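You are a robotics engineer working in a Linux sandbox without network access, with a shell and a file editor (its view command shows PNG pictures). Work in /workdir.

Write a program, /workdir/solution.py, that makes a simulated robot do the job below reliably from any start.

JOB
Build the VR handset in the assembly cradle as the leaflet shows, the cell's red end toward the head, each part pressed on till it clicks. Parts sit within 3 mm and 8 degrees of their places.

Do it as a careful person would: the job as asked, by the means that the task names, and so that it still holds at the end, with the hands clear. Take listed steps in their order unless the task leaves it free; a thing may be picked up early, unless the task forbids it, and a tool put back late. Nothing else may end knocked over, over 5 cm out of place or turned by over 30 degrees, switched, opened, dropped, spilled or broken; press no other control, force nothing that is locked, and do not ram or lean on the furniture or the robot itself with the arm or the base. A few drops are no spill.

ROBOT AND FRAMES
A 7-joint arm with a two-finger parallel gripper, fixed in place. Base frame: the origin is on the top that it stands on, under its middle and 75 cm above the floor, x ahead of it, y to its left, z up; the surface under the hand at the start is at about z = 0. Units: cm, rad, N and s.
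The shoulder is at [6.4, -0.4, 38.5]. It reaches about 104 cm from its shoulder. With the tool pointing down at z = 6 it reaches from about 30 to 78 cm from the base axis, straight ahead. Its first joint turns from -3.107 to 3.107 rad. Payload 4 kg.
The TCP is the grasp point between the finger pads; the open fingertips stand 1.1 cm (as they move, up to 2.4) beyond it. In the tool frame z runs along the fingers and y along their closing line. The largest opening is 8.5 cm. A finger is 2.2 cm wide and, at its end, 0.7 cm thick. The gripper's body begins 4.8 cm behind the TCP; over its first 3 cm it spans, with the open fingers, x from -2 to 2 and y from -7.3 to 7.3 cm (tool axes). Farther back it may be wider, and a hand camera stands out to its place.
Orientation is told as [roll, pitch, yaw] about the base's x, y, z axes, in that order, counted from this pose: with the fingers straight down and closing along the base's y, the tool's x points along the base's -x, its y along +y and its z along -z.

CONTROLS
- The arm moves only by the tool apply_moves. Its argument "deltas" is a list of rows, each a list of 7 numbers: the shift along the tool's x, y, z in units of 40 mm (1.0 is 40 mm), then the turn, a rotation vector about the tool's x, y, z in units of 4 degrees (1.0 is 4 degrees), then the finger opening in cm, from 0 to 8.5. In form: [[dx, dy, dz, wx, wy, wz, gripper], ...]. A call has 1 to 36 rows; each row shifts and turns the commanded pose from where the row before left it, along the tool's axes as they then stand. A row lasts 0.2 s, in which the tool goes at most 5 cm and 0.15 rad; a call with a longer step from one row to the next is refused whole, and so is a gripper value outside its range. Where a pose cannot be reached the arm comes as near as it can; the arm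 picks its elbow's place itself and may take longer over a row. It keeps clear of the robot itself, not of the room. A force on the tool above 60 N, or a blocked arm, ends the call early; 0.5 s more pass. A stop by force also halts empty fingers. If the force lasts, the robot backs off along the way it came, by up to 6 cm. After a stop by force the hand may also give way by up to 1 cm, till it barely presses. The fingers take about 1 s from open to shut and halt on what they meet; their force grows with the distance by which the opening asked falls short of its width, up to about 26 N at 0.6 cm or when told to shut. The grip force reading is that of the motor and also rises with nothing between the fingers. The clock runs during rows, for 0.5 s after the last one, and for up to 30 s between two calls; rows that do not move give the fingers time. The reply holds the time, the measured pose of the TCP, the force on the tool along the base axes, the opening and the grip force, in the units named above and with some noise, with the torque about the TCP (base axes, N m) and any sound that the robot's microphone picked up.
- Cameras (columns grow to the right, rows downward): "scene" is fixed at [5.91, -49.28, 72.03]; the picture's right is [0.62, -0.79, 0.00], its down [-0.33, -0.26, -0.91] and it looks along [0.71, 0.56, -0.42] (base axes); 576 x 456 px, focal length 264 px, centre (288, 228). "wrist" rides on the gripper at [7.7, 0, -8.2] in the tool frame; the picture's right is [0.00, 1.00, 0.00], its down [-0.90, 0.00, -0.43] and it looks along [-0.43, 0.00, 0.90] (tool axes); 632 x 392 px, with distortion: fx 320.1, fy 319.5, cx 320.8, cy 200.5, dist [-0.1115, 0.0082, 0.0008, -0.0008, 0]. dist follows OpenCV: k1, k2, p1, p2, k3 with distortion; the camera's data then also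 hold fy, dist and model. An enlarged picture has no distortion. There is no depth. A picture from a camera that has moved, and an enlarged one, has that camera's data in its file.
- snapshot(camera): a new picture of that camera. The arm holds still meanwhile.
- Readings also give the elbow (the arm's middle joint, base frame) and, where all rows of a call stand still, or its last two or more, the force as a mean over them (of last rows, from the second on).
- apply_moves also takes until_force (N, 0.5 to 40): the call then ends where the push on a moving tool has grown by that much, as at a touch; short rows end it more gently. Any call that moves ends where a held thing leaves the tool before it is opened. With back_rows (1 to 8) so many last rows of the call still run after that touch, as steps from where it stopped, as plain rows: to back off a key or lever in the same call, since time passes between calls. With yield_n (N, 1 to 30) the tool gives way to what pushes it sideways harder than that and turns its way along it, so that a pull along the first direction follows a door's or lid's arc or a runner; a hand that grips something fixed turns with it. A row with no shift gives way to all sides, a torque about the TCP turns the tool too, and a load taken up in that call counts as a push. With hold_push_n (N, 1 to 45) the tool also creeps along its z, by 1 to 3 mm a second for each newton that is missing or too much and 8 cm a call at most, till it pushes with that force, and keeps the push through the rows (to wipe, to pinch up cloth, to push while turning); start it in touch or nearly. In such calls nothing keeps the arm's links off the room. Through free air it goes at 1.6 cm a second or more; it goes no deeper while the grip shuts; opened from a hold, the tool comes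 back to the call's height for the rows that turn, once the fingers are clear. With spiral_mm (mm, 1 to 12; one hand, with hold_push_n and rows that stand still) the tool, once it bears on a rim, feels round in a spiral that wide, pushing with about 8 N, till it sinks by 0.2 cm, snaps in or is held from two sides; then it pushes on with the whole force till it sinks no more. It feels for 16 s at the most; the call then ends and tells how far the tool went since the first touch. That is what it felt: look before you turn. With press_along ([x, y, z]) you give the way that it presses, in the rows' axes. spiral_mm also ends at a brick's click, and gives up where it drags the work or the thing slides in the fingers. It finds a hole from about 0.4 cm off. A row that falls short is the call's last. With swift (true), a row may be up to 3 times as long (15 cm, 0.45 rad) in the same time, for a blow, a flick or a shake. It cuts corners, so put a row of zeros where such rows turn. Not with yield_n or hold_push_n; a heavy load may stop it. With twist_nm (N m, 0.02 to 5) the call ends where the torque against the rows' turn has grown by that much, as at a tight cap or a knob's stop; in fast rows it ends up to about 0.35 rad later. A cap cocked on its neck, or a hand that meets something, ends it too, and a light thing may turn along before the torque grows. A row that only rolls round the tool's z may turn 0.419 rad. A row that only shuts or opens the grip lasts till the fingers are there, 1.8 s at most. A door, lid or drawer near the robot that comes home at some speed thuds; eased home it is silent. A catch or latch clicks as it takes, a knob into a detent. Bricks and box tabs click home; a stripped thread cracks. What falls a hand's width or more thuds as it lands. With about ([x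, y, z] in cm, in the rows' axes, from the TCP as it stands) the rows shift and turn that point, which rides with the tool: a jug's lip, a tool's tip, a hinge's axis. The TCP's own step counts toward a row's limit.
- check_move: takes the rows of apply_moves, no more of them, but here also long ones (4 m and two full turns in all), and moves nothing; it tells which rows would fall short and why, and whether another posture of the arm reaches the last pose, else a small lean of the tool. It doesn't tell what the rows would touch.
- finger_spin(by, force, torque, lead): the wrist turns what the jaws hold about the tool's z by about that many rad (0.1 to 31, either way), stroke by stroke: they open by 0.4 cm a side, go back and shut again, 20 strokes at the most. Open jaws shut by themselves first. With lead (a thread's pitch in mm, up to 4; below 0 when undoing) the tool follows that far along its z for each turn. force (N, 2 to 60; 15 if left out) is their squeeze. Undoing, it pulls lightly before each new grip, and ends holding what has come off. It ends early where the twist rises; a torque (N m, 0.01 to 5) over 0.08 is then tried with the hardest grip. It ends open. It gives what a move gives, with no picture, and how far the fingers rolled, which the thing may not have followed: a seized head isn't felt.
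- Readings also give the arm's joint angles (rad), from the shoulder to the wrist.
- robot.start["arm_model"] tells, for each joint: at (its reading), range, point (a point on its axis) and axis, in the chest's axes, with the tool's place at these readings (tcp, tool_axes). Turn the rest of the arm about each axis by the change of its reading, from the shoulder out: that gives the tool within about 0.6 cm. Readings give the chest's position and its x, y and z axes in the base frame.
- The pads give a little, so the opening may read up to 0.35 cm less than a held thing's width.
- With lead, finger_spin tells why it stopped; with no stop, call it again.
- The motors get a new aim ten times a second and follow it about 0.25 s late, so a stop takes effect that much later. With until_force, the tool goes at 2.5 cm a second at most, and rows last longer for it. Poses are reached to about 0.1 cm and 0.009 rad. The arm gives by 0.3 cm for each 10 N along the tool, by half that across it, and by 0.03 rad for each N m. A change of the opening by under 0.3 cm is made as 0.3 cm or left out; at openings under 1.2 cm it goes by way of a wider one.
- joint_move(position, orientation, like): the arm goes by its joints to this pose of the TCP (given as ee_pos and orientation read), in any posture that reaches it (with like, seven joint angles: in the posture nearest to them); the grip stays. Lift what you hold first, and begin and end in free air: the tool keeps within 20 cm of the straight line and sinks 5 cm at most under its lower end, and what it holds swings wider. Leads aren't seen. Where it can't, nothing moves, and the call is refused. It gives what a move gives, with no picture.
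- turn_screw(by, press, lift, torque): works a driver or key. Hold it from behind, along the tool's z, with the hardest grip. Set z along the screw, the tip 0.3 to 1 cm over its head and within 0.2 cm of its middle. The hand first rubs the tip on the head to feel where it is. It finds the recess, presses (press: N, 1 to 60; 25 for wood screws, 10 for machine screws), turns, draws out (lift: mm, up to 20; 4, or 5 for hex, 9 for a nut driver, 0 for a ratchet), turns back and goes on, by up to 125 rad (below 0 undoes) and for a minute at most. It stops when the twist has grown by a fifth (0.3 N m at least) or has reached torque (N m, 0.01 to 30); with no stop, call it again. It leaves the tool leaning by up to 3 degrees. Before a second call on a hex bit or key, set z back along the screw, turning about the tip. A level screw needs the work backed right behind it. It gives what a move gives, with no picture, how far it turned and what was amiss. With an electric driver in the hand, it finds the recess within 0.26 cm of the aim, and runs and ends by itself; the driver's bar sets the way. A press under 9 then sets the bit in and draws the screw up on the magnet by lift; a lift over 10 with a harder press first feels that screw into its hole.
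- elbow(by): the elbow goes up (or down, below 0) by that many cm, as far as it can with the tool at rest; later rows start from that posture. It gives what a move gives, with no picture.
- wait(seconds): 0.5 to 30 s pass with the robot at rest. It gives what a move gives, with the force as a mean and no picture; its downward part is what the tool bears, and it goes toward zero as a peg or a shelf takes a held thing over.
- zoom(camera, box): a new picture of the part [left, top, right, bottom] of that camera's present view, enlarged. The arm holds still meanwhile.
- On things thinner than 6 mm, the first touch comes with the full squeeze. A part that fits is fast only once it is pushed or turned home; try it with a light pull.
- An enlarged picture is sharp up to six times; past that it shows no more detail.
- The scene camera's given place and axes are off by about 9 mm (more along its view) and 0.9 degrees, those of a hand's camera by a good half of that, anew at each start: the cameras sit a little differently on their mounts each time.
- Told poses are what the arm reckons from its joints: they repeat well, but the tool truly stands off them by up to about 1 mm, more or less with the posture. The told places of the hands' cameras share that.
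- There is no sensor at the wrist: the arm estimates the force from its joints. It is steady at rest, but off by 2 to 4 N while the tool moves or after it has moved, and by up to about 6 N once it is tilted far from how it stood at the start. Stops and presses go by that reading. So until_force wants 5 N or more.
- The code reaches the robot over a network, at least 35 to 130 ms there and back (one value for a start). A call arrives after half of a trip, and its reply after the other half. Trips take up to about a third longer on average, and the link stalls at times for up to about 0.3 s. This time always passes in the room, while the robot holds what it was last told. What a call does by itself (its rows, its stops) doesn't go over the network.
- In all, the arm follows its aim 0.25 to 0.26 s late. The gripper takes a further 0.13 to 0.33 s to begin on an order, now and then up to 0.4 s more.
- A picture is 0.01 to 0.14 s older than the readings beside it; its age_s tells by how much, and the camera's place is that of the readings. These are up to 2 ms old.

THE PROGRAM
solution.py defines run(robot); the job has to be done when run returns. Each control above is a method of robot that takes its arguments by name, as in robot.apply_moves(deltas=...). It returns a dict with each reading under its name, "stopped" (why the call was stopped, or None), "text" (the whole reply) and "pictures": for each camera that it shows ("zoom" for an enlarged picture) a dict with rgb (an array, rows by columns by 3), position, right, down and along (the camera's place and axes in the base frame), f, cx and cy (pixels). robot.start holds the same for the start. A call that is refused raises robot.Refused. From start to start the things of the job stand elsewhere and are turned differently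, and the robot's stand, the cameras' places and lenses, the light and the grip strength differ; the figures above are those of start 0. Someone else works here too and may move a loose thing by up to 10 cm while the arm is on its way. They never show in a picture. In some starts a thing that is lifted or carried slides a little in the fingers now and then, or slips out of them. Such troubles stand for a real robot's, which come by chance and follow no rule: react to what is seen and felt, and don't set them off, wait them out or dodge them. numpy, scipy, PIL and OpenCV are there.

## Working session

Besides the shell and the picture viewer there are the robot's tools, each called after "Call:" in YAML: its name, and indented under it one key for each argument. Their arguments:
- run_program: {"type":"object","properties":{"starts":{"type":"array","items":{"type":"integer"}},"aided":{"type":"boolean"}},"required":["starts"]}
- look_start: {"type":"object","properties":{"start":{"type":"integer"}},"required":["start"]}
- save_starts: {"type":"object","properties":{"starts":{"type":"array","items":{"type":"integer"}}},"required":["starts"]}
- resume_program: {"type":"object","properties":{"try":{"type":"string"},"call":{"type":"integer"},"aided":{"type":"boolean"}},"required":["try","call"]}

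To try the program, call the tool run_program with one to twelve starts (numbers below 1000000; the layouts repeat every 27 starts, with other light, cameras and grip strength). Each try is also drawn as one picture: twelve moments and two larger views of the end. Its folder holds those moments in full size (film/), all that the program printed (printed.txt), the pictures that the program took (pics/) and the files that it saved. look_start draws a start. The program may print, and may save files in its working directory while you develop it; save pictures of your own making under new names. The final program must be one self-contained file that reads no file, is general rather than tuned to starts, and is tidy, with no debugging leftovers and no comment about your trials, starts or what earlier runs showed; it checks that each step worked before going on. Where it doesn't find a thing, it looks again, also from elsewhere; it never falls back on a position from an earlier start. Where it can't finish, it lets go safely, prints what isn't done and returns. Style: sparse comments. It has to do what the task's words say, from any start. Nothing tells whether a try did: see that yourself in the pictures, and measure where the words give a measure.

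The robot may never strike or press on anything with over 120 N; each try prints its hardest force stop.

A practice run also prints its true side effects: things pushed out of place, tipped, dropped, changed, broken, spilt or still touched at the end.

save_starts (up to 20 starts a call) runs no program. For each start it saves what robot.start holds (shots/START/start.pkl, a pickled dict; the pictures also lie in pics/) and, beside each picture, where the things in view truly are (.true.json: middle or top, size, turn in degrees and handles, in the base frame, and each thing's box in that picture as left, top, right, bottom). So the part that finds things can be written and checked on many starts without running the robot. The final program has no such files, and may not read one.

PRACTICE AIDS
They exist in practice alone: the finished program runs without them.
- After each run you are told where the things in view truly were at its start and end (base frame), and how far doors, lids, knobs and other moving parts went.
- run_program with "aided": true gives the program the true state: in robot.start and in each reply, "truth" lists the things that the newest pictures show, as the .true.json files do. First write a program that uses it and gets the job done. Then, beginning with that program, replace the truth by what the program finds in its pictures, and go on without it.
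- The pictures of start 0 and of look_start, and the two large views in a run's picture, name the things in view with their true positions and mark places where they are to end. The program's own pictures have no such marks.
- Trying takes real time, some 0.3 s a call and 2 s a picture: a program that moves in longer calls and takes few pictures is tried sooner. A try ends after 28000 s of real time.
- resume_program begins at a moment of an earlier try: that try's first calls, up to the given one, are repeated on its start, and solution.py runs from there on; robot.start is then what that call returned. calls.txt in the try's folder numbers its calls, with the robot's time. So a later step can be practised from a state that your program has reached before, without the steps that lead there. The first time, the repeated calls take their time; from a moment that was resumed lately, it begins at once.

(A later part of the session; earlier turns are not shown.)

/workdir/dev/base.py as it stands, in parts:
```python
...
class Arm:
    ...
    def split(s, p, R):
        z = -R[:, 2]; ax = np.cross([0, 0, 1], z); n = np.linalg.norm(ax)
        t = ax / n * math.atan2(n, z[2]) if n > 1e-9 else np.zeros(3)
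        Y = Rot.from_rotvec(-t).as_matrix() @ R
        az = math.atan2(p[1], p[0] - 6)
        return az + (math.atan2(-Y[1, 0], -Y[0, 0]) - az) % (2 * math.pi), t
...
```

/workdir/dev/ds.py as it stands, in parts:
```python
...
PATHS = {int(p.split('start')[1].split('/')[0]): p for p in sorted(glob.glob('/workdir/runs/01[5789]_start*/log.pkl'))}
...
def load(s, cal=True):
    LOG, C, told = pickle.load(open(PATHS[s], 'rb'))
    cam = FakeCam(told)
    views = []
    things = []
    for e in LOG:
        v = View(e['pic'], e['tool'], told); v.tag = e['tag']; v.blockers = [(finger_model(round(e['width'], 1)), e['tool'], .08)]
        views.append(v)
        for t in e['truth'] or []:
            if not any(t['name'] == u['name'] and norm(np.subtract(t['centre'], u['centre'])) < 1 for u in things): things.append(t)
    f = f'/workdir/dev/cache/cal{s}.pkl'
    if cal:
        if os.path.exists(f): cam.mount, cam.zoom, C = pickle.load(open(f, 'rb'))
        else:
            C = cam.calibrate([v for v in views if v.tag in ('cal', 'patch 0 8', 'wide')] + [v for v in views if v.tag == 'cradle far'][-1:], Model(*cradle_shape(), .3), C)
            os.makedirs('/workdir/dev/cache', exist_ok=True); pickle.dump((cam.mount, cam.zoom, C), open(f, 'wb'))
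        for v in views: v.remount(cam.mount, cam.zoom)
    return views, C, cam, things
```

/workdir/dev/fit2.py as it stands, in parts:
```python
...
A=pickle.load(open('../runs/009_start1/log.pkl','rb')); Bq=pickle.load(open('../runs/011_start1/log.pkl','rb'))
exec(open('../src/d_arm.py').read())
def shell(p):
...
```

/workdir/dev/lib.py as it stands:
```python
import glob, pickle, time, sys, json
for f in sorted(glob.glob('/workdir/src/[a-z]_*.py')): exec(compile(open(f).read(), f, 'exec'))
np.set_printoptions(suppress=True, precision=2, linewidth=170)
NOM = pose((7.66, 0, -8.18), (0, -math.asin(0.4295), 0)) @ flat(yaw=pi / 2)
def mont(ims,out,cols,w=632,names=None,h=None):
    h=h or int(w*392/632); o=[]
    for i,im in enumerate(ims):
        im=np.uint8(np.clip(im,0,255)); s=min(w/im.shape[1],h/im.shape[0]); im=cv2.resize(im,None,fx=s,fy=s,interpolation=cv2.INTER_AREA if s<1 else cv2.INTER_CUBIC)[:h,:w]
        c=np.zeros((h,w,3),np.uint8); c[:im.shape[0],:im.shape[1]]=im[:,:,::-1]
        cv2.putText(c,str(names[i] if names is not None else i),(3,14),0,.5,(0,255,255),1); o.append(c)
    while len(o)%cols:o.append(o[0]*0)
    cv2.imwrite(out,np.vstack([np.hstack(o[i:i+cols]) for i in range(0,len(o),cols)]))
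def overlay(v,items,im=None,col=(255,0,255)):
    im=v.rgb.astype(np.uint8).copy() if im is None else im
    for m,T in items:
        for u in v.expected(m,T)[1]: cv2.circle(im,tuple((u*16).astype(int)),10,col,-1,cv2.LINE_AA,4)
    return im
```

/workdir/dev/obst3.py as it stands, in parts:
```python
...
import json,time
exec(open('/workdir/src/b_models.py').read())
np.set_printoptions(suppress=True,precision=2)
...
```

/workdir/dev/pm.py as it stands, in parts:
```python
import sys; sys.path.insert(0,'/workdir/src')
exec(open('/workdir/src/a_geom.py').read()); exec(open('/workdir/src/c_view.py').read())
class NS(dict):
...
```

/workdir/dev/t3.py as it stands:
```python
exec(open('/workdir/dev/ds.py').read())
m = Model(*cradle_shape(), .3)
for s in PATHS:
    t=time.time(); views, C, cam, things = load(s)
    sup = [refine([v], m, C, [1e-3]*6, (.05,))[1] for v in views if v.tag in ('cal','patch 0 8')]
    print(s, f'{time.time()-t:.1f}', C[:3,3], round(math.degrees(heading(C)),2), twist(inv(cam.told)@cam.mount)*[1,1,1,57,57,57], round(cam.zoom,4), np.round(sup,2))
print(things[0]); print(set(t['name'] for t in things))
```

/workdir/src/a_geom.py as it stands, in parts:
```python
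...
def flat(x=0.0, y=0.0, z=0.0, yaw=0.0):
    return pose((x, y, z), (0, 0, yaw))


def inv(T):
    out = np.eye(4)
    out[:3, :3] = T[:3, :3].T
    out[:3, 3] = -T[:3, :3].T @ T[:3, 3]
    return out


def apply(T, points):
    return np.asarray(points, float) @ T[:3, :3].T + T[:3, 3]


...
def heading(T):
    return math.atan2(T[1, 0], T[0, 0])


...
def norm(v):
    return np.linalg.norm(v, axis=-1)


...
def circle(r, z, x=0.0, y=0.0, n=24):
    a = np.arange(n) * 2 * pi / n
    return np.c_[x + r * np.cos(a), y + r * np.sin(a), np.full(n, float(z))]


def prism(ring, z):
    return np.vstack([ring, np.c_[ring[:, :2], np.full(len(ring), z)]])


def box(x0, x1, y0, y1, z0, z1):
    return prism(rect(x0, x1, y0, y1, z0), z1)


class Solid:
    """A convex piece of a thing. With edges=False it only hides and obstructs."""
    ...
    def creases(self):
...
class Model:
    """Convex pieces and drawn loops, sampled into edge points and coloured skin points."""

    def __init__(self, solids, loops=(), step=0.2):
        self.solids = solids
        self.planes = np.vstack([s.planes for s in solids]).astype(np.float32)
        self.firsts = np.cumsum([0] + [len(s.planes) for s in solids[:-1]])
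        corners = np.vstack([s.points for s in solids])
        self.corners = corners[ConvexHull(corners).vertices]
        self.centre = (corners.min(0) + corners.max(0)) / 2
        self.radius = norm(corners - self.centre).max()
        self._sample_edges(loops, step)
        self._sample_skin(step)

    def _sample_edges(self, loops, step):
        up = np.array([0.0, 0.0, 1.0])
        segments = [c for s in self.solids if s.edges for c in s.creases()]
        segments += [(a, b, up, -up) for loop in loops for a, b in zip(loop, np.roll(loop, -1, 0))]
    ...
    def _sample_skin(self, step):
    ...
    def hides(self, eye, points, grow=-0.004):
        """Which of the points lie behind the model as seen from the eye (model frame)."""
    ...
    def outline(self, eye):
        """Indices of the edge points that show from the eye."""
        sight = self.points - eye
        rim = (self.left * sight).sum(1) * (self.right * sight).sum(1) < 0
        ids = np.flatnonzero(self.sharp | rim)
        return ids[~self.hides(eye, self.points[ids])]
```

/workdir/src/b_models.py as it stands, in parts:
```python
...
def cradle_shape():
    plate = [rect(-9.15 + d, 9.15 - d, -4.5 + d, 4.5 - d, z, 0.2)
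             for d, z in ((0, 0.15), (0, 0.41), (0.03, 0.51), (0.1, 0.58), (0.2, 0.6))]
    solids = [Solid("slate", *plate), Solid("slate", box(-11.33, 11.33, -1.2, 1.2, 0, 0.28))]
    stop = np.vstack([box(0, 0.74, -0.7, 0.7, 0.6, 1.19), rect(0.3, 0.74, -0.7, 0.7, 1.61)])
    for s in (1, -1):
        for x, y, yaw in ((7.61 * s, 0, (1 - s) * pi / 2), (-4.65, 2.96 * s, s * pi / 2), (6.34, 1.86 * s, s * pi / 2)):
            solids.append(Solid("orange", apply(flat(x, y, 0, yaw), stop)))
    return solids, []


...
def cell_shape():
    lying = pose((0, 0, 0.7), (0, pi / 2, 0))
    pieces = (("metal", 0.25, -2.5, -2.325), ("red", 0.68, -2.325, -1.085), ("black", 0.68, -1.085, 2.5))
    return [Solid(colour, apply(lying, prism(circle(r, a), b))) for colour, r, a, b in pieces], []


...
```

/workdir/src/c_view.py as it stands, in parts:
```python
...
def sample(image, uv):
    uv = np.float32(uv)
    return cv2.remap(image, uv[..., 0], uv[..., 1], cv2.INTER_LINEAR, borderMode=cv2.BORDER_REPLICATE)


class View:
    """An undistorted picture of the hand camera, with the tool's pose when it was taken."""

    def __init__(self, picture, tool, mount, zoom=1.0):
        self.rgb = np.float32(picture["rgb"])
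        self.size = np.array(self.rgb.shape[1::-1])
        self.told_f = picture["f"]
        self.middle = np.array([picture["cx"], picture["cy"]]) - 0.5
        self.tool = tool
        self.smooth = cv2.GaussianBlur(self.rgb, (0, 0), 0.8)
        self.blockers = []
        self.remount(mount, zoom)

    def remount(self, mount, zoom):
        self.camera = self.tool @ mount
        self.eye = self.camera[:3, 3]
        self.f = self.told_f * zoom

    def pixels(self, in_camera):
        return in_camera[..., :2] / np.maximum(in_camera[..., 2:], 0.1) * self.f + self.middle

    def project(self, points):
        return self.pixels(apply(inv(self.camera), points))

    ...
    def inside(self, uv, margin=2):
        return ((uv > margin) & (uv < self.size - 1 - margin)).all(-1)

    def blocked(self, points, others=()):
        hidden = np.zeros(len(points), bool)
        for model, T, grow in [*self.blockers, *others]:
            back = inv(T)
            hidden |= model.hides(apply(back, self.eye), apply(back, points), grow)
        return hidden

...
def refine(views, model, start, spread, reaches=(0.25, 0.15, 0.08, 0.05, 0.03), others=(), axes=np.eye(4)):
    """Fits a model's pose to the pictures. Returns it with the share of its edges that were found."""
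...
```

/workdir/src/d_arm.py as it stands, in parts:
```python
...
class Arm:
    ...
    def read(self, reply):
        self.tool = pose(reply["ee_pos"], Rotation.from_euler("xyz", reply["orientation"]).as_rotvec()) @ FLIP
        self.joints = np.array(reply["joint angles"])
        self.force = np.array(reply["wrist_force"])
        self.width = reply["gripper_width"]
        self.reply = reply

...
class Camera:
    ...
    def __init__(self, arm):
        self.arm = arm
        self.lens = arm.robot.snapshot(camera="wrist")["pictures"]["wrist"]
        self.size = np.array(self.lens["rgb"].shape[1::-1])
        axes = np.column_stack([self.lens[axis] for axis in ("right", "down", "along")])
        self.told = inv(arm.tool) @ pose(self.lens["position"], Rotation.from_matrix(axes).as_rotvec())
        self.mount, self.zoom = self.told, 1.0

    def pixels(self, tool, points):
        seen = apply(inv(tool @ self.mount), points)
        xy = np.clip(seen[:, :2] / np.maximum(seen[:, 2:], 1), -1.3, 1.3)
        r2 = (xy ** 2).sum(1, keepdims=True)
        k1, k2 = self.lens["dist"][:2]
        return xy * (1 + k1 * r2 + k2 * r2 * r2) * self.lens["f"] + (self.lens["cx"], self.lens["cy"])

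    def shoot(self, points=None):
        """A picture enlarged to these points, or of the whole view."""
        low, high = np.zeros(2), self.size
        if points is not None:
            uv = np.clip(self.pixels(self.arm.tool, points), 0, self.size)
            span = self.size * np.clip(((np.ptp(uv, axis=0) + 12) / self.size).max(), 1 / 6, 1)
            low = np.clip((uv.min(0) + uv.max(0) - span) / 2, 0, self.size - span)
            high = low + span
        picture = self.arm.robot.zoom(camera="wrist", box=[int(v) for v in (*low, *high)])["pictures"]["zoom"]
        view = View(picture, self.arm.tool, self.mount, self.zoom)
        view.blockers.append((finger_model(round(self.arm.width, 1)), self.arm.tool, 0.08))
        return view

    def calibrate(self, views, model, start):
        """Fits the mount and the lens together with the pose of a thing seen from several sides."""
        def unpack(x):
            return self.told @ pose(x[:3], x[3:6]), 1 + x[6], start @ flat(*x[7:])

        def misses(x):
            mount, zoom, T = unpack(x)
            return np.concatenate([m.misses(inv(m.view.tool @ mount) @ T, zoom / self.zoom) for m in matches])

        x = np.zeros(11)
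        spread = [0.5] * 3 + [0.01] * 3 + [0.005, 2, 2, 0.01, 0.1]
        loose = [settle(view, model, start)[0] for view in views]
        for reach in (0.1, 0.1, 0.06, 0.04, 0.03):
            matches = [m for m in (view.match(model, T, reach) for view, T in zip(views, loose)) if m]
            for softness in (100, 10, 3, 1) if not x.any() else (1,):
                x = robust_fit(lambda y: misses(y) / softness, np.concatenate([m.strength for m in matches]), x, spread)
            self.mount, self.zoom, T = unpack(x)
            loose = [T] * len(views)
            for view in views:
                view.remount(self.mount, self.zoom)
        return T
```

View /workdir/view/a.png

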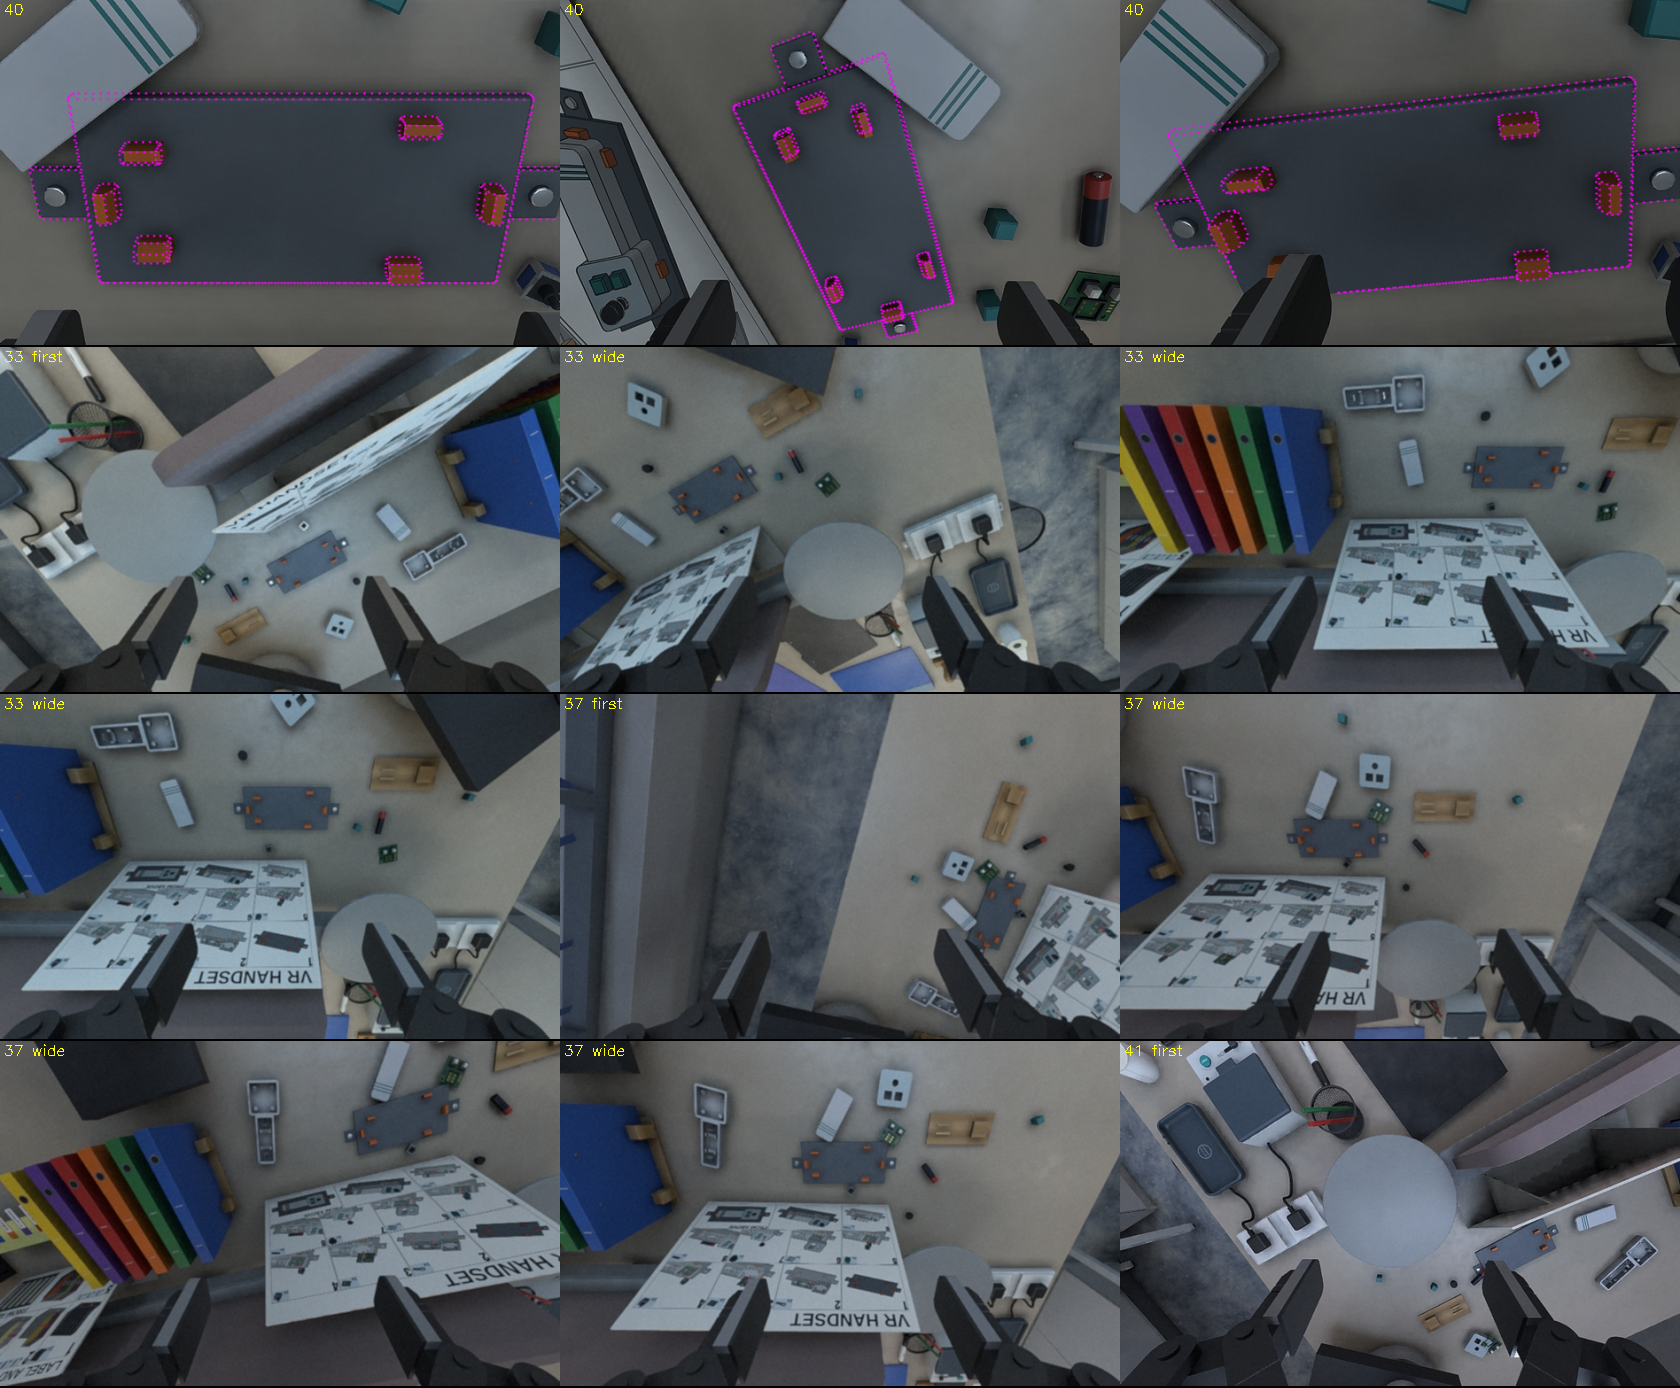

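```bash
cd /workdir && python3 - <<'EOF'
p='src/b_models.py'; s=open(p).read()
s=s.replace("(0.1, 0.58), (0.2, 0.6)","(0.1, 0.575), (0.2, 0.6)").replace('pieces = (("metal", 0.25','pieces = ((None, 0.25')
s+='''

def pedestal_shape():
    pieces = [box(-12, 12.2, -13, 21.6, 6.4, 10.6), prism(circle(11, 0), 6.4), prism(circle(3.2, 10, -5.8, 16.8, 8), 90)]
    return [Solid(None, piece, edges=False) for piece in pieces], []
'''
open(p,'w').write(s)
p='src/a_geom.py'; s=open(p).read()
s=s.replace('''        self._sample_skin(step)

''','''        self._sample_skin(step)
        wires = [np.linspace(a, b, int(norm(b - a) / step / 2) + 2) for s in solids for a, b, _, _ in s.creases()]
        self.wires = np.unique(np.vstack(wires).round(3), axis=0)

''').replace('sampled into edge points and coloured skin points."""','sampled into edge points, coloured skin points and a wire frame."""')
open(p,'w').write(s)
EOF
cat > src/e_search.py <<'EOF'


# ---------------------------------------------------------------- finding things

# Ranges of brightness, of red over green and of blue over green, as logarithms against the desk's.
COLOURS = {
    "pale": ((-0.35, 1), (-0.2, 0), (0.06, 0.2)), "shade": ((-0.7, 1), (-0.2, 0), (0.06, 0.2)),
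    "black": ((-3, -0.7), (-0.45, 0.1), (-0.1, 0.3)), "hole": ((-3, -0.4), (-0.25, 0.05), (-0.05, 0.25)),
    "metal": ((-0.7, 1), (-0.25, 0), (0.04, 0.5)), "slate": ((-0.75, -0.1), (-0.25, -0.05), (0.06, 0.25)),
    "green": ((-1, -0.1), (-1, -0.2), (-0.4, -0.04)), "teal": ((-0.9, 0), (-1.2, -0.25), (0.02, 0.2)),
    "red": ((-1.5, -0.3), (0.35, 1.5), (-0.08, 0.15)), "orange": ((-1.2, 0.2), (0.25, 0.9), (-1.2, -0.25)),
    "stripe": ((-0.6, 0.3), (-0.8, -0.18), (0.04, 0.25)), "wood": ((-0.8, 0.2), (0.06, 0.3), (-0.5, -0.12)),
    "paper": ((-0.5, 1), (-0.2, 0), (0.03, 0.2)), "grey": ((-0.4, 0.6), (-0.2, 0), (0.04, 0.2)),
    "blue": ((-2, 0), (-1.5, -0.15), (0.35, 1.5)),
}


def ramp(x, zero, one):
    return np.clip((x - zero) / (one - zero), 0, 1)


def likeness(colour, rgb, desk):
    """How well each row of pixels passes for the named colour."""
    r, g, b = np.moveaxis(np.log((rgb + 6) / (desk + 6)), -1, 0)
    share = 1
    for value, (low, high), soft in zip((g, r - g, b - g), COLOURS[colour], (0.3, 0.08, 0.05)):
        share = share * ramp(value, low - soft, low) * ramp(value, high + soft, high)
    return 0.15 + 0.85 * ramp(share.mean(-1), 0, 0.6)


def colour_match(view, model, T, desk, others=()):
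    score = 1.0
    for colour, skin in model.skin.items():
        points = apply(T, skin[~model.hides(apply(inv(T), view.eye), skin)])
        uv = view.project(points[~view.blocked(points, others)])
        uv = uv[view.inside(uv)]
        if len(uv) > 3:
            score *= likeness(colour, sample(view.smooth, uv[None]), view.desk(desk))[0]
    return score


class Ground:
    """A patch of a level plane redrawn from above, over which outlines are slid."""

    def __init__(self, view, frame, half, others=(), level=1.2):
        self.view, self.level = view, level
        native = view.f / norm(frame[:3, 3] - view.eye)
        self.scale = min(native, 14)
        self.extent = 2 * np.array(half, float)
        self.frame = flat(*frame[:2, 3], level, heading(frame)) @ flat(-half[0], -half[1])
        source = cv2.GaussianBlur(view.rgb, (0, 0), 0.6 * native / self.scale)
        self.rgb = sample(source, view.project(self.grid(self.scale)))
        coarse = self.grid(2)
        seen = view.inside(view.project(coarse)) & ~view.blocked(coarse.reshape(-1, 3), others).reshape(coarse.shape[:2])
        self.seen = cv2.resize(np.float32(seen), self.rgb.shape[1::-1]) > 0.8
        self.desk = np.median(self.rgb[self.seen], axis=0) if self.seen.any() else np.full(3, 150.0)
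        shades = np.log(self.rgb + 25)
        slope = (cv2.Sobel(shades, -1, 1, 0) + 1j * cv2.Sobel(shades, -1, 0, 1)) / 8
        power = (abs(slope) ** 2).mean(2)
        edges = (slope ** 2).mean(2) / (power + 0.014 ** 2) * (0.4 + 0.6 * power / (power + 0.05 ** 2)) * self.seen
        self.edges = np.float32(np.dstack([edges.real, edges.imag, abs(edges)]))

    def cells(self, scale):
        return np.ceil(self.extent * scale).astype(int)

    def grid(self, scale):
        x, y = np.meshgrid(*[(np.arange(n) + 0.5) / n * e for n, e in zip(self.cells(scale), self.extent)])
        return apply(self.frame, np.dstack([x, y, 0 * x]))

    def search(self, model, stances, turns, most=4):
        """The likeliest poses of the model, among these stances turned about the vertical."""
        cells = self.cells(min(np.clip(15 / model.radius, 2.5, 9), self.scale))
        scale = cells / self.extent
        field = cv2.GaussianBlur(cv2.resize(self.edges, cells, interpolation=cv2.INTER_AREA), (0, 0), 0.8)
        field = (field[..., 0] + 1j * field[..., 1]) / (field[..., 2] + 0.35 * scale[0] / self.scale)
        shape = [fft.next_fast_len(int(n + model.radius * scale[0])) for n in field.shape]
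        spectrum = fft.fft2(np.complex64(field), shape)
        eye = apply(inv(self.frame), self.view.eye)
        fine = np.array(self.rgb.shape[1::-1]) / self.extent

        def cast(points):
            return eye[:2] + (points - eye)[:, :2] * eye[2] / (eye[2] - points[:, 2:]) - self.extent / 2

        found = []
        for stance, turn in zip(stances, turns):
            for yaw in np.linspace(0, turn, int(turn * model.radius * scale[0] / 1.9) + 1, endpoint=False):
                T = flat(*self.extent / 2, -self.level, yaw) @ stance
                own_eye = apply(inv(T), eye)
                ids = model.outline(own_eye)
                ids = ids[apply(T, model.points[ids])[:, 2] < 5]
                at = cast(apply(T, model.points[ids]))
                along = (cast(apply(T, model.points[ids] + 0.01 * model.tangents[ids])) - at) @ (100, 100j)
                stamp = np.zeros(shape, np.complex64)
                np.add.at(stamp, tuple((np.rint(at * scale).astype(int)[:, ::-1] % shape).T), -along ** 2)
                fit = fft.ifft2(spectrum * fft.fft2(stamp).conj()).real[:cells[1], :cells[0]] / (1 + (abs(along) ** 2).sum())
                rows, columns = np.nonzero((fit > 0.1) & (fit == cv2.dilate(fit, np.ones((5, 5)))))
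                if not len(rows):
                    continue
                best = np.argsort(-fit[rows, columns])[:150]
                places, score = (np.c_[columns, rows][best] + 0.5) / scale, fit[rows, columns][best]
                for colour, skin in model.skin.items():
                    skin = apply(T, skin[~model.hides(own_eye, skin)])
                    skin = skin[skin[:, 2] < 9]
                    if len(skin) > 3:
                        rgb = sample(self.rgb, (places[:, None] + cast(skin)) * fine - 0.5)
                        score = score * likeness(colour, rgb, self.desk)
                found += [(score[k], flat(*places[k], -self.level, yaw) @ stance) for k in np.argsort(-score)[:most]]
        kept = []
        for score, T in sorted(found, key=lambda item: -item[0]):
            if len(kept) < most and all(norm(apply(T, model.corners) - apply(K, model.corners)).max() > 1.5 for _, K in kept):
                kept.append((score, T))
        return [(score, self.frame @ T) for score, T in kept]


def settle(view, model, guess):
    """The pose of a thing whose turn is known, but whose place may be some centimetres off."""
    ground = Ground(view, guess, (model.radius + 3, model.radius + 3))
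    starts = [guess] + [T for z in (-0.9, 0, 0.9) for _, T in ground.search(model, [flat(z=z)], [0], 1)]
    fits = [refine([view], model, T, [1, 1, 0.8, 0.012, 0.012, 0.05], (0.5, 0.35, 0.25, 0.15, 0.1, 0.06)) for T in starts]
    return max(fits, key=lambda fit: fit[1])
EOF
rm -rf dev/cache/cal*; python3 dev/t3.py | head -27 | awk '{print}' | cut -c1-36,76-120 | paste - - 
cat >> dev/ds.py <<'EOF'
M = {n: Model(*globals()[n + "_shape"](), {"key":.12,"cap":.12,"module":.12,"leaflet":.4,"binders":.4,"stand":.4,"pedestal":1,"rest":.3}.get(n,.2)) for n in "cradle shell board module key plate cap cell cover rest leaflet binders stand pedestal".split()}
EOF
cat > dev/t6.py <<'EOF'
exec(open('/workdir/dev/ds.py').read())
R={}
for s in PATHS:
    views, C, cam, things = load(s); wide=[v for v in views if v.tag=='wide']
    others=[(M['pedestal'],np.eye(4),.3)]; out=f'{s} '; t0=time.time()
    for n,level,turn in (('leaflet',1.2,2*pi),('binders',1.2,2*pi),('stand',12,0)):
        c=[]
        for v in wide:
            x=apply(inv(C),v.eye)[0]
            c+=Ground(v,C@flat(x,10),(35,30),others,level).search(M[n],[np.eye(4)],[turn],2)
        f=[(sc,*refine(wide,M[n],T,[2,2,.01,.001,.001,.1],(2,1.5,1,.6,.4,.25),others)) for sc,T in c]
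        f.sort(key=lambda a:-a[0]*a[2]); sc,T,sup=f[0]
        nxt=[a for a in f if norm(a[1][:3,3]-T[:3,3])>4]
        R[s,n]=T; rel=inv(C)@T; others.append((M[n],T,.3))
        out+=f'| {rel[0,3]:5.1f} {rel[1,3]:5.1f} {math.degrees(heading(rel)):4.0f} {sc:.2f} {sup:.2f} ' + (f'({nxt[0][0]:.2f} {nxt[0][2]:.2f})' if nxt else '(         )')
    print(out, f'{time.time()-t0:.1f}',flush=True)
pickle.dump(R,open('dev/cache/obst.pkl','wb'))
EOF
python3 dev/t6.py
```

```text
27 1.2 [40.16 18.48  0.  ] -0.04 [-099 [0.55 0.76 0.66 0.78]	37 1.1 [ 44.84 -28.51   0.  ] 179.990.9985 [0.49 0.74 0.67 0.61]
28 1.1 [50.23 13.47 -0.  ] -0.15 [ 057 [0.67 0.67 0.72 0.64]	29 1.1 [40.17 23.53  0.  ] -0.08 [0.51 0.79 0.74 0.57]
30 1.2 [45.18 28.42 -0.  ] 0.02 [-0.1 [0.6  0.81 0.74 0.77]	31 1.1 [35.12 23.5   0.  ] 0.05 [-0.5 [0.56 0.79 0.68 0.84]
32 1.1 [50.18 18.48 -0.  ] 0.12 [-0.5 [0.58 0.76 0.64 0.57]	33 1.2 [37.96  2.39 -0.  ] -45.01 [ 005 [0.46 0.72 0.69 0.6 ]
34 1.1 [45.2  28.51 -0.  ] -0.07 [-05 [0.61 0.75 0.67 0.78]	35 1.1 [40.22 28.5   0.  ] -0.05 [ 004 [0.61 0.77 0.72 0.77]
36 1.1 [45.17 23.5  -0.  ] -0.08 [-079 [0.52 0.85 0.77 0.82]	38 1.2 [ 41.49 -15.31   0.  ] -45.120.9996 [0.58 0.76 0.74 0.8 ]
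39 1.1 [45.17 28.47 -0.  ] -0.04 [ 036 [0.6  0.79 0.71 0.83]	40 1.1 [40.2  28.64  0.  ] 0.12 [-0.4 [0.68 0.24 0.77 0.75]
41 1.1 [ 45.04 -18.87  -0.  ] -44.941.0001 [0.72 0.76 0.8  0.81]	42 1.1 [45.15 18.51 -0.  ] -0.08 [ 009 [0.4  0.77 0.63 0.75]
43 1.1 [45.22 28.5   0.  ] 0.01 [ 0.2 [0.65 0.78 0.78 0.77]	44 1.1 [45.23 23.4   0.  ] -0.09 [-089 [0.65 0.83 0.76 0.84]
45 1.1 [44.95 -4.67 -0.  ] -45.06 [ 995 [0.61 0.63 0.65 0.67]	46 1.2 [35.16 23.51  0.  ] -0.07 [-004 [0.74 0.71 0.86 0.82]
47 1.0 [45.14 28.5   0.  ] 0.07 [-0.8 [0.75 0.76 0.82 0.8 ]	48 1.1 [50.16 23.49 -0.  ] 0.0 [-0.2 [0.55 0.81 0.7  0.82]
49 1.1 [45.18 18.47  0.  ] -0.08 [-034 [0.53 0.73 0.68 0.58]	50 1.1 [50.07 23.44 -0.  ] -0.19 [ 038 [0.47 0.75 0.64 0.72]
51 1.2 [50.13 28.46 -0.  ] 0.01 [-0. [0.73 0.75 0.65 0.78]	52 1.2 [40.24 28.47  0.  ] -0.17 [-007 [0.46 0.81 0.64 0.77]
53 1.1 [50.18 18.48 -0.  ] 0.14 [ 0.8 [0.78 0.71 0.78 0.77]	
27 |  17.6  17.7   -3 0.68 0.58 (0.61 0.23)|  38.2  25.1 -125 0.68 0.27 (0.59 0.17)| -20.1  26.5   -0 0.56 0.51 (0.24 0.23) 2.7
37 |  10.7  15.2   -2 0.72 0.56 (0.54 0.25)|  35.8  22.5 -133 0.68 0.36 (0.68 0.25)| -20.2  26.4   -0 0.48 0.46 (0.22 0.25) 2.5
28 |  17.4  17.2    1 0.72 0.69 (0.31 0.14)|  -3.0   1.8  -26 0.67 0.16 (0.64 0.09)| -20.1  26.4   -1 0.57 0.57 (0.21 0.21) 2.7
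29 |  17.1  18.1   -1 0.74 0.55 (0.57 0.32)|  35.9  22.7 -133 0.68 0.62 (0.68 0.46)| -20.2  26.4   -0 0.50 0.46 (0.18 0.36) 2.6
30 |  14.1  17.6    1 0.74 0.60 (0.53 0.27)| -15.5  32.1 -135 0.65 0.27 (0.65 0.24)|  20.5  18.3   -0 0.22 0.31 (0.22 0.23) 2.5
31 |  17.6  17.6   -2 0.74 0.56 (0.50 0.26)|  35.1  22.8 -126 0.69 0.59 (0.64 0.20)| -20.1  26.3   -1 0.48 0.50 (0.22 0.25) 2.5
32 |  10.9  16.0   -2 0.74 0.67 (0.54 0.19)| -17.7  30.7 -141 0.67 0.17 (0.66 0.13)| -20.1  26.4   -0 0.27 0.55 (0.23 0.25) 2.6
33 |  16.3  18.1    1 0.73 0.62 (0.58 0.39)|   0.7  25.1  -23 0.55 0.27 (0.66 0.10)| -20.2  26.5    1 0.62 0.55 (0.24 0.29) 2.6
34 |  17.1  18.0   -2 0.74 0.63 (0.49 0.28)| -15.2  33.0 -133 0.67 0.24 (0.66 0.11)|  25.0  16.9    0 0.26 0.26 (0.21 0.23) 2.3
35 |  13.9  17.9   -2 0.73 0.64 (0.50 0.37)|  39.3  25.9 -131 0.67 0.21 (0.66 0.18)| -20.2  26.5   -0 0.55 0.62 (0.24 0.27) 2.5
36 |  16.8  17.5    0 0.74 0.60 (0.59 0.25)|  22.9  -3.3  -53 0.64 0.20 (0.64 0.15)| -20.2  26.4   -0 0.50 0.54 (0.19 0.32) 2.4
38 |  13.5  18.4    1 0.68 0.63 (0.49 0.20)|  37.5  24.8 -132 0.68 0.37 (0.69 0.14)| -20.2  26.5   -0 0.58 0.61 (0.25 0.28) 2.6
39 |  17.3  18.2   -1 0.73 0.62 (0.40 0.19)| -16.3  31.1 -134 0.61 0.17 (0.68 0.12)| -20.2  26.3   -1 0.25 0.58 (0.21 0.33) 2.5
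40 |   8.7  15.8   -0 0.72 0.66 (0.50 0.20)|  38.4  25.8 -131 0.67 0.34 (0.67 0.24)| -20.2  26.5    0 0.47 0.57 (0.25 0.29) 2.3
41 |  13.7  14.7   -6 0.68 0.66 (0.50 0.20)|  -1.6  30.6  -23 0.54 0.25 (0.64 0.15)| -20.1  26.5   -0 0.57 0.53 (0.23 0.30) 2.6
42 |  16.8  17.5    0 0.75 0.67 (0.58 0.31)|  -2.6  14.7  -55 0.68 0.19 (0.46 0.19)| -20.2  26.6   -1 0.57 0.51 (0.20 0.35) 2.5
43 |  17.1  17.9   -0 0.73 0.50 (0.49 0.16)| -15.5  31.6 -137 0.64 0.24 (0.66 0.20)|  23.2  18.6    0 0.21 0.30 (0.22 0.23) 2.7
44 |  12.3  17.9   -1 0.73 0.63 (0.51 0.34)|  36.3  22.6 -131 0.64 0.23 (0.64 0.16)| -20.2  26.4    0 0.51 0.51 (0.22 0.36) 2.6
45 |  16.0  18.2    1 0.71 0.54 (0.60 0.39)|  36.9  24.9 -128 0.66 0.30 (0.46 0.22)| -20.2  26.4    0 0.48 0.54 (0.25 0.29) 2.6
46 |  15.7  17.1   -0 0.69 0.58 (0.52 0.22)|  36.3  24.6 -127 0.69 0.59 (0.55 0.25)| -20.2  26.5   -1 0.51 0.56 (0.20 0.30) 2.5
47 |  16.6  17.6    1 0.70 0.60 (0.66 0.21)| -15.4  31.9 -136 0.67 0.23 (0.66 0.18)|  22.8  18.2    2 0.21 0.32 (0.21 0.27) 2.5
48 |  16.9  17.5    0 0.73 0.65 (0.44 0.25)| -15.5  32.2 -131 0.62 0.22 (0.65 0.20)|   8.0  17.7   -0 0.24 0.31 (0.21 0.32) 2.4
49 |   9.5  17.9   -5 0.73 0.61 (0.41 0.25)|  13.6 -11.7 -128 0.68 0.14 (0.70 0.10)| -20.1  26.7   -0 0.46 0.47 (0.24 0.27) 2.3
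50 |  14.3  17.6    2 0.73 0.58 (0.45 0.29)| -15.2  32.2 -134 0.65 0.26 (0.63 0.18)|   5.4  17.7    0 0.23 0.26 (0.23 0.23) 2.2
51 |  14.1  14.4   -4 0.68 0.58 (0.53 0.27)| -15.3  32.9 -127 0.67 0.30 (0.62 0.19)|  22.9  15.9   -1 0.23 0.32 (0.21 0.29) 2.3
52 |   5.0  17.2    2 0.75 0.66 (0.52 0.22)|  -1.0 -11.0 -135 0.63 0.11 (0.68 0.08)| -20.3  26.8    0 0.31 0.50 (0.23 0.25) 2.4
53 |  11.9  18.8    0 0.74 0.65 (0.47 0.23)| -16.6  29.9 -145 0.65 0.14 (0.69 0.09)| -20.1  26.4    0 0.23 0.54 (0.25 0.27) 2.5
```

```bash
cd /workdir && cat > dev/t4.py <<'EOF'
exec(open('/workdir/dev/ds.py').read())
ims=[];nm=[]
for s in (30,48):
    views, C, cam, things = load(s)
    for v in views:
        if v.tag=='wide': ims.append(overlay(v,[(M['stand'],C@flat(-20.2,26.4)),(M['binders'],C@flat(41.35,0))] if s==48 else [])); nm.append(f'{s} {v.tag}')
mont(ims, 'view/a.png', 3, 632, nm)
EOF
rm -f view/a.png; python3 dev/t4.py
```

```text
(no output)
```

View /workdir/view/a.png

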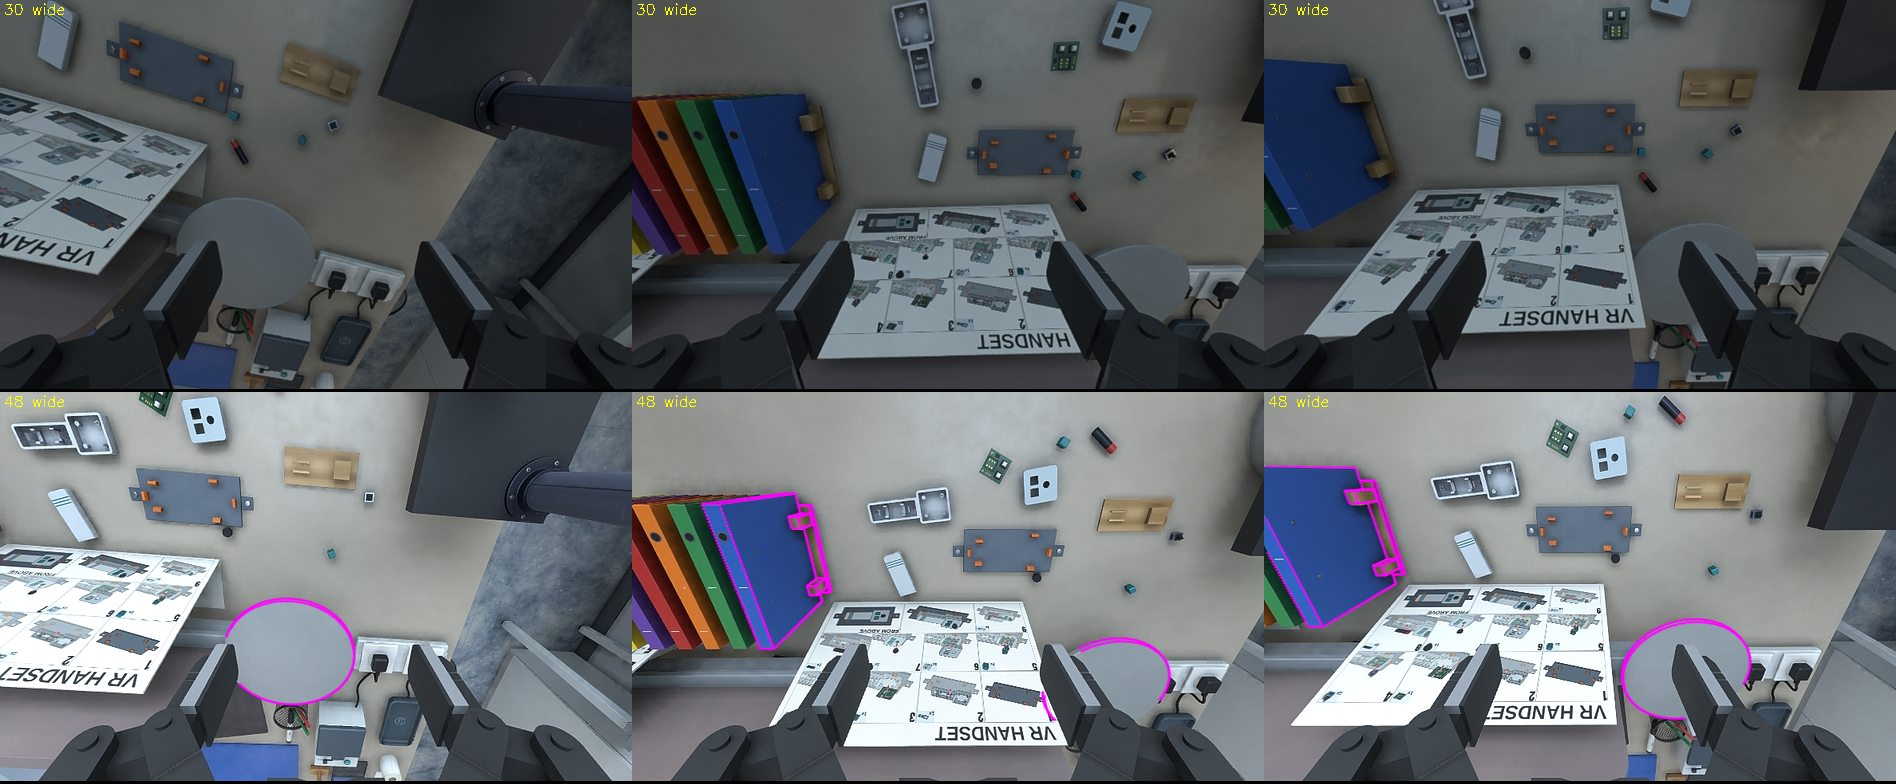

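```bash
cd /workdir && python3 - <<'EOF'
p='src/c_view.py'; s=open(p).read()
s=s.replace('''class View:
    """An undistorted picture of the hand camera, with the tool's pose when it was taken."""

    def __init__(self, picture, tool, mount, zoom=1.0):''','''class View:
    """An undistorted picture of the hand camera, with the tool's pose when it was taken."""

    def __init__(self, picture, tool, optics):''')
s=s.replace('''        self.tool = tool
        self.smooth''','''        self.tool, self.optics = tool, optics
        self.smooth''')
old=s[s.index("        self.remount(mount, zoom)"):s.index("    def pixels(self, in_camera)")]
s=s.replace(old,'''
    @property
    def camera(self):
        return self.tool @ self.optics.mount

    @property
    def eye(self):
        return self.camera[:3, 3]

    @property
    def f(self):
        return self.told_f * self.optics.zoom

''')
open(p,'w').write(s)
p='src/d_arm.py'; s=open(p).read()
s=s.replace('''            for view in views:
                view.remount(self.mount, self.zoom)
''','').replace("View(picture, self.arm.tool, self.mount, self.zoom)","View(picture, self.arm.tool, self)")
s=s.replace('''        self.mount, self.zoom = self.told, 1.0
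''','''        self.mount, self.zoom = self.told, 1.0
        self.desk = None
''')
open(p,'w').write(s)
p='src/e_search.py'; s=open(p).read()
s=s.replace("def colour_match(view, model, T, desk, others=()):","def colour_match(view, model, T, others=()):").replace("view.desk(desk)","view.optics.desk")
s=s.replace("        self.desk = np.median(self.rgb[self.seen], axis=0) if self.seen.any() else np.full(3, 150.0)\n","")
s=s.replace("likeness(colour, rgb, self.desk)","likeness(colour, rgb, self.view.optics.desk)")
s=s.replace(''' / (1 + (abs(along) ** 2).sum())
''','''
                fit /= max((abs(along) ** 2).sum(), 40)
''')
s+='''

def desk_colour(view, cradle):
    ring = np.vstack([circle(r, 0, n=60) * (1, 0.55, 1) for r in (12, 13, 14, 15)])
    return np.median(sample(view.smooth, view.project(apply(cradle, ring))[None])[0], axis=0)
'''
open(p,'w').write(s)
p='src/b_models.py'; s=open(p).read()
s=s.replace('Solid("slate", ','Solid(None, ')
open(p,'w').write(s)
p='dev/ds.py'; s=open(p).read()
s=s.replace("e['tool'], told)","e['tool'], cam)").replace("        for v in views: v.remount(cam.mount, cam.zoom)\n","").replace("    f = f'/workdir","    cam.desk = desk_colour([v for v in views if v.tag == 'patch 0 8'][-1], C)\n    f = f'/workdir")
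open(p,'w').write(s)
EOF
cat > dev/t4.py <<'EOF'
exec(open('/workdir/dev/ds.py').read())
for s in list(PATHS)[::3]:
    views, C, cam, things = load(s)
    print(s, cam.desk, [int(desk_colour(v,C)[1]) for v in views if v.tag in('wide','first','cradle far','cal')], [int(np.median(sample(v.smooth,v.project(apply(C,circle(1.5,.6)))[None])[0],0)[1]) for v in views if v.tag in('wide','first','cradle far','cal')], [int(np.median(v.rgb[...,1])) for v in views if v.tag.startswith('patch')])
EOF
python3 dev/t4.py; python3 dev/t6.py | cut -c1-3,42-
```

```text
27 [90.89 93.87 93.47] [85, 95, 88, 84, 93, 85, 90, 90] [58, 64, 61, 57, 63, 52, 58, 55] [77, 93, 100, 92, 82, 87]
29 [133.12 137.36 132.48] [124, 130, 140, 138, 133, 124, 135, 137] [80, 86, 91, 89, 88, 75, 85, 85] [116, 102, 134, 132, 123, 126]
32 [106.18 117.04 118.15] [112, 110, 98, 111, 99, 94, 110, 93] [79, 78, 67, 79, 70, 56, 75, 52] [105, 107, 115, 106, 88, 112]
35 [115.17 114.68 110.88] [123, 115, 114, 103, 110, 101, 115, 109] [84, 78, 76, 70, 76, 62, 77, 67] [112, 95, 123, 110, 105, 108]
39 [148.08 148.01 143.6 ] [146, 156, 146, 142, 141, 132, 144, 138] [73, 71, 75, 65, 69, 57, 62, 63] [128, 138, 147, 133, 136, 139]
42 [105.59 112.8  114.6 ] [121, 117, 109, 113, 112, 115, 109, 122] [82, 78, 72, 75, 74, 72, 70, 78] [90, 106, 126, 119, 96, 103]
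45 [113.8  123.03 128.06] [148, 145, 121, 110, 120, 109, 114, 111] [104, 100, 79, 71, 79, 65, 72, 67] [120, 103, 110, 124, 111, 116]
48 [169.13 173.93 171.71] [165, 176, 182, 168, 173, 176, 175, 170] [110, 117, 120, 111, 114, 108, 110, 104] [163, 163, 183, 160, 167, 163]
51 [87.49 96.88 95.84] [112, 106, 103, 110, 109, 96, 91, 92] [75, 71, 69, 76, 76, 57, 60, 53] [102, 101, 105, 99, 93, 93]
27 3)|  56.8  -2.1   -0 0.43 0.23 (0.45 0.15)| -20.1  26.5   -0 0.56 0.51 (0.26 0.23) 2.8
37 2)|  50.1   3.7  180 0.41 0.50 (0.43 0.26)| -20.2  26.4   -0 0.48 0.46 (0.20 0.35) 2.8
28 5)|  41.3   0.0    0 0.35 0.72 (0.38 0.20)| -20.1  26.4   -1 0.57 0.57 (0.22 0.21) 2.8
29 2)|  50.2  -2.7 -180 0.41 0.80 (0.46 0.24)| -20.2  26.4   -0 0.51 0.46 (0.25 0.24) 2.6
30 7)|  41.2  -0.1    0 0.34 0.67 (0.31 0.21)| -20.2  26.3   -0 0.51 0.53 (0.23 0.29) 2.6
31 6)|  55.3  -0.1 -171 0.44 0.20 (0.40 0.18)| -20.1  26.3   -1 0.49 0.50 (0.24 0.26) 2.7
32 9)|  43.5  -2.1   -0 0.31 0.35 (0.24 0.20)| -20.1  26.4   -0 0.45 0.55 (0.23 0.25) 2.5
33 9)|   1.8  27.2  -15 0.36 0.34 (0.46 0.25)| -20.2  26.5    1 0.62 0.55 (0.24 0.29) 2.6
34 8)|  41.3  -0.1    0 0.33 0.63 (0.26 0.13)| -20.2  26.4   -1 0.56 0.49 (0.27 0.26) 2.4
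35 7)|  47.9  -0.4 -180 0.38 0.72 (0.34 0.25)| -20.2  26.5   -0 0.55 0.62 (0.24 0.27) 2.6
36 5)|  41.4  -0.0   -0 0.35 0.71 (0.32 0.19)| -20.2  26.4   -0 0.50 0.54 (0.20 0.32) 2.4
38 0)|  50.1   6.0 -180 0.43 0.40 (0.41 0.19)| -20.2  26.5   -0 0.58 0.61 (0.20 0.34) 2.9
39 6)|  41.3  -0.0    0 0.34 0.71 (0.27 0.17)| -20.2  26.3   -1 0.52 0.60 (0.22 0.33) 2.6
40 0)|  47.9  -0.4 -180 0.36 0.66 (0.39 0.30)| -20.2  26.5    0 0.48 0.57 (0.25 0.29) 2.5
41 9)|  41.4  -0.1   -0 0.34 0.75 (0.37 0.35)| -20.1  26.5   -0 0.58 0.53 (0.23 0.30) 2.4
42 1)|  41.3  -0.0   -0 0.34 0.68 (0.34 0.17)| -20.2  26.5   -0 0.57 0.49 (0.22 0.31) 2.3
43 3)|  41.2  -0.1    0 0.34 0.69 (0.29 0.19)| -20.2  26.4   -1 0.52 0.54 (0.21 0.30) 2.4
44 4)|  39.1  -1.7 -180 0.34 0.37 (0.34 0.15)| -20.2  26.4    0 0.51 0.51 (0.24 0.34) 2.5
45 9)|  52.2  -2.3    0 0.42 0.23 (0.43 0.22)| -20.2  26.4    0 0.48 0.54 (0.22 0.27) 2.2
46 6)|  58.8  -2.5    0 0.47 0.22 (0.33 0.20)| -20.2  26.5   -1 0.52 0.56 (0.23 0.30) 2.3
47 9)|  41.3  -0.0   -0 0.34 0.71 (0.24 0.25)| -20.2  26.5   -1 0.56 0.53 (0.21 0.27) 2.3
48 0)|  41.3   0.0    0 0.34 0.74 (0.30 0.10)| -20.2  26.3   -1 0.54 0.58 (0.24 0.31) 2.2
49 9)|  41.3  -0.1    0 0.34 0.66 (0.36 0.11)| -20.1  26.7   -0 0.47 0.47 (0.24 0.27) 2.4
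50 9)|  41.2  -0.1   -0 0.35 0.68 (0.28 0.16)| -20.0  26.3   -1 0.63 0.50 (0.23 0.26) 2.2
51 7)|  41.3  -0.0   -0 0.36 0.75 (0.33 0.27)| -20.1  26.4    0 0.54 0.51 (0.23 0.32) 2.2
52 2)|  47.9  -1.4  180 0.37 0.74 (0.36 0.39)| -20.3  26.8    0 0.31 0.50 (0.21 0.26) 2.5
53 3)|  41.2  -0.1    0 0.35 0.70 (0.24 0.17)| -20.1  26.4    0 0.57 0.59 (0.25 0.25) 2.2
```

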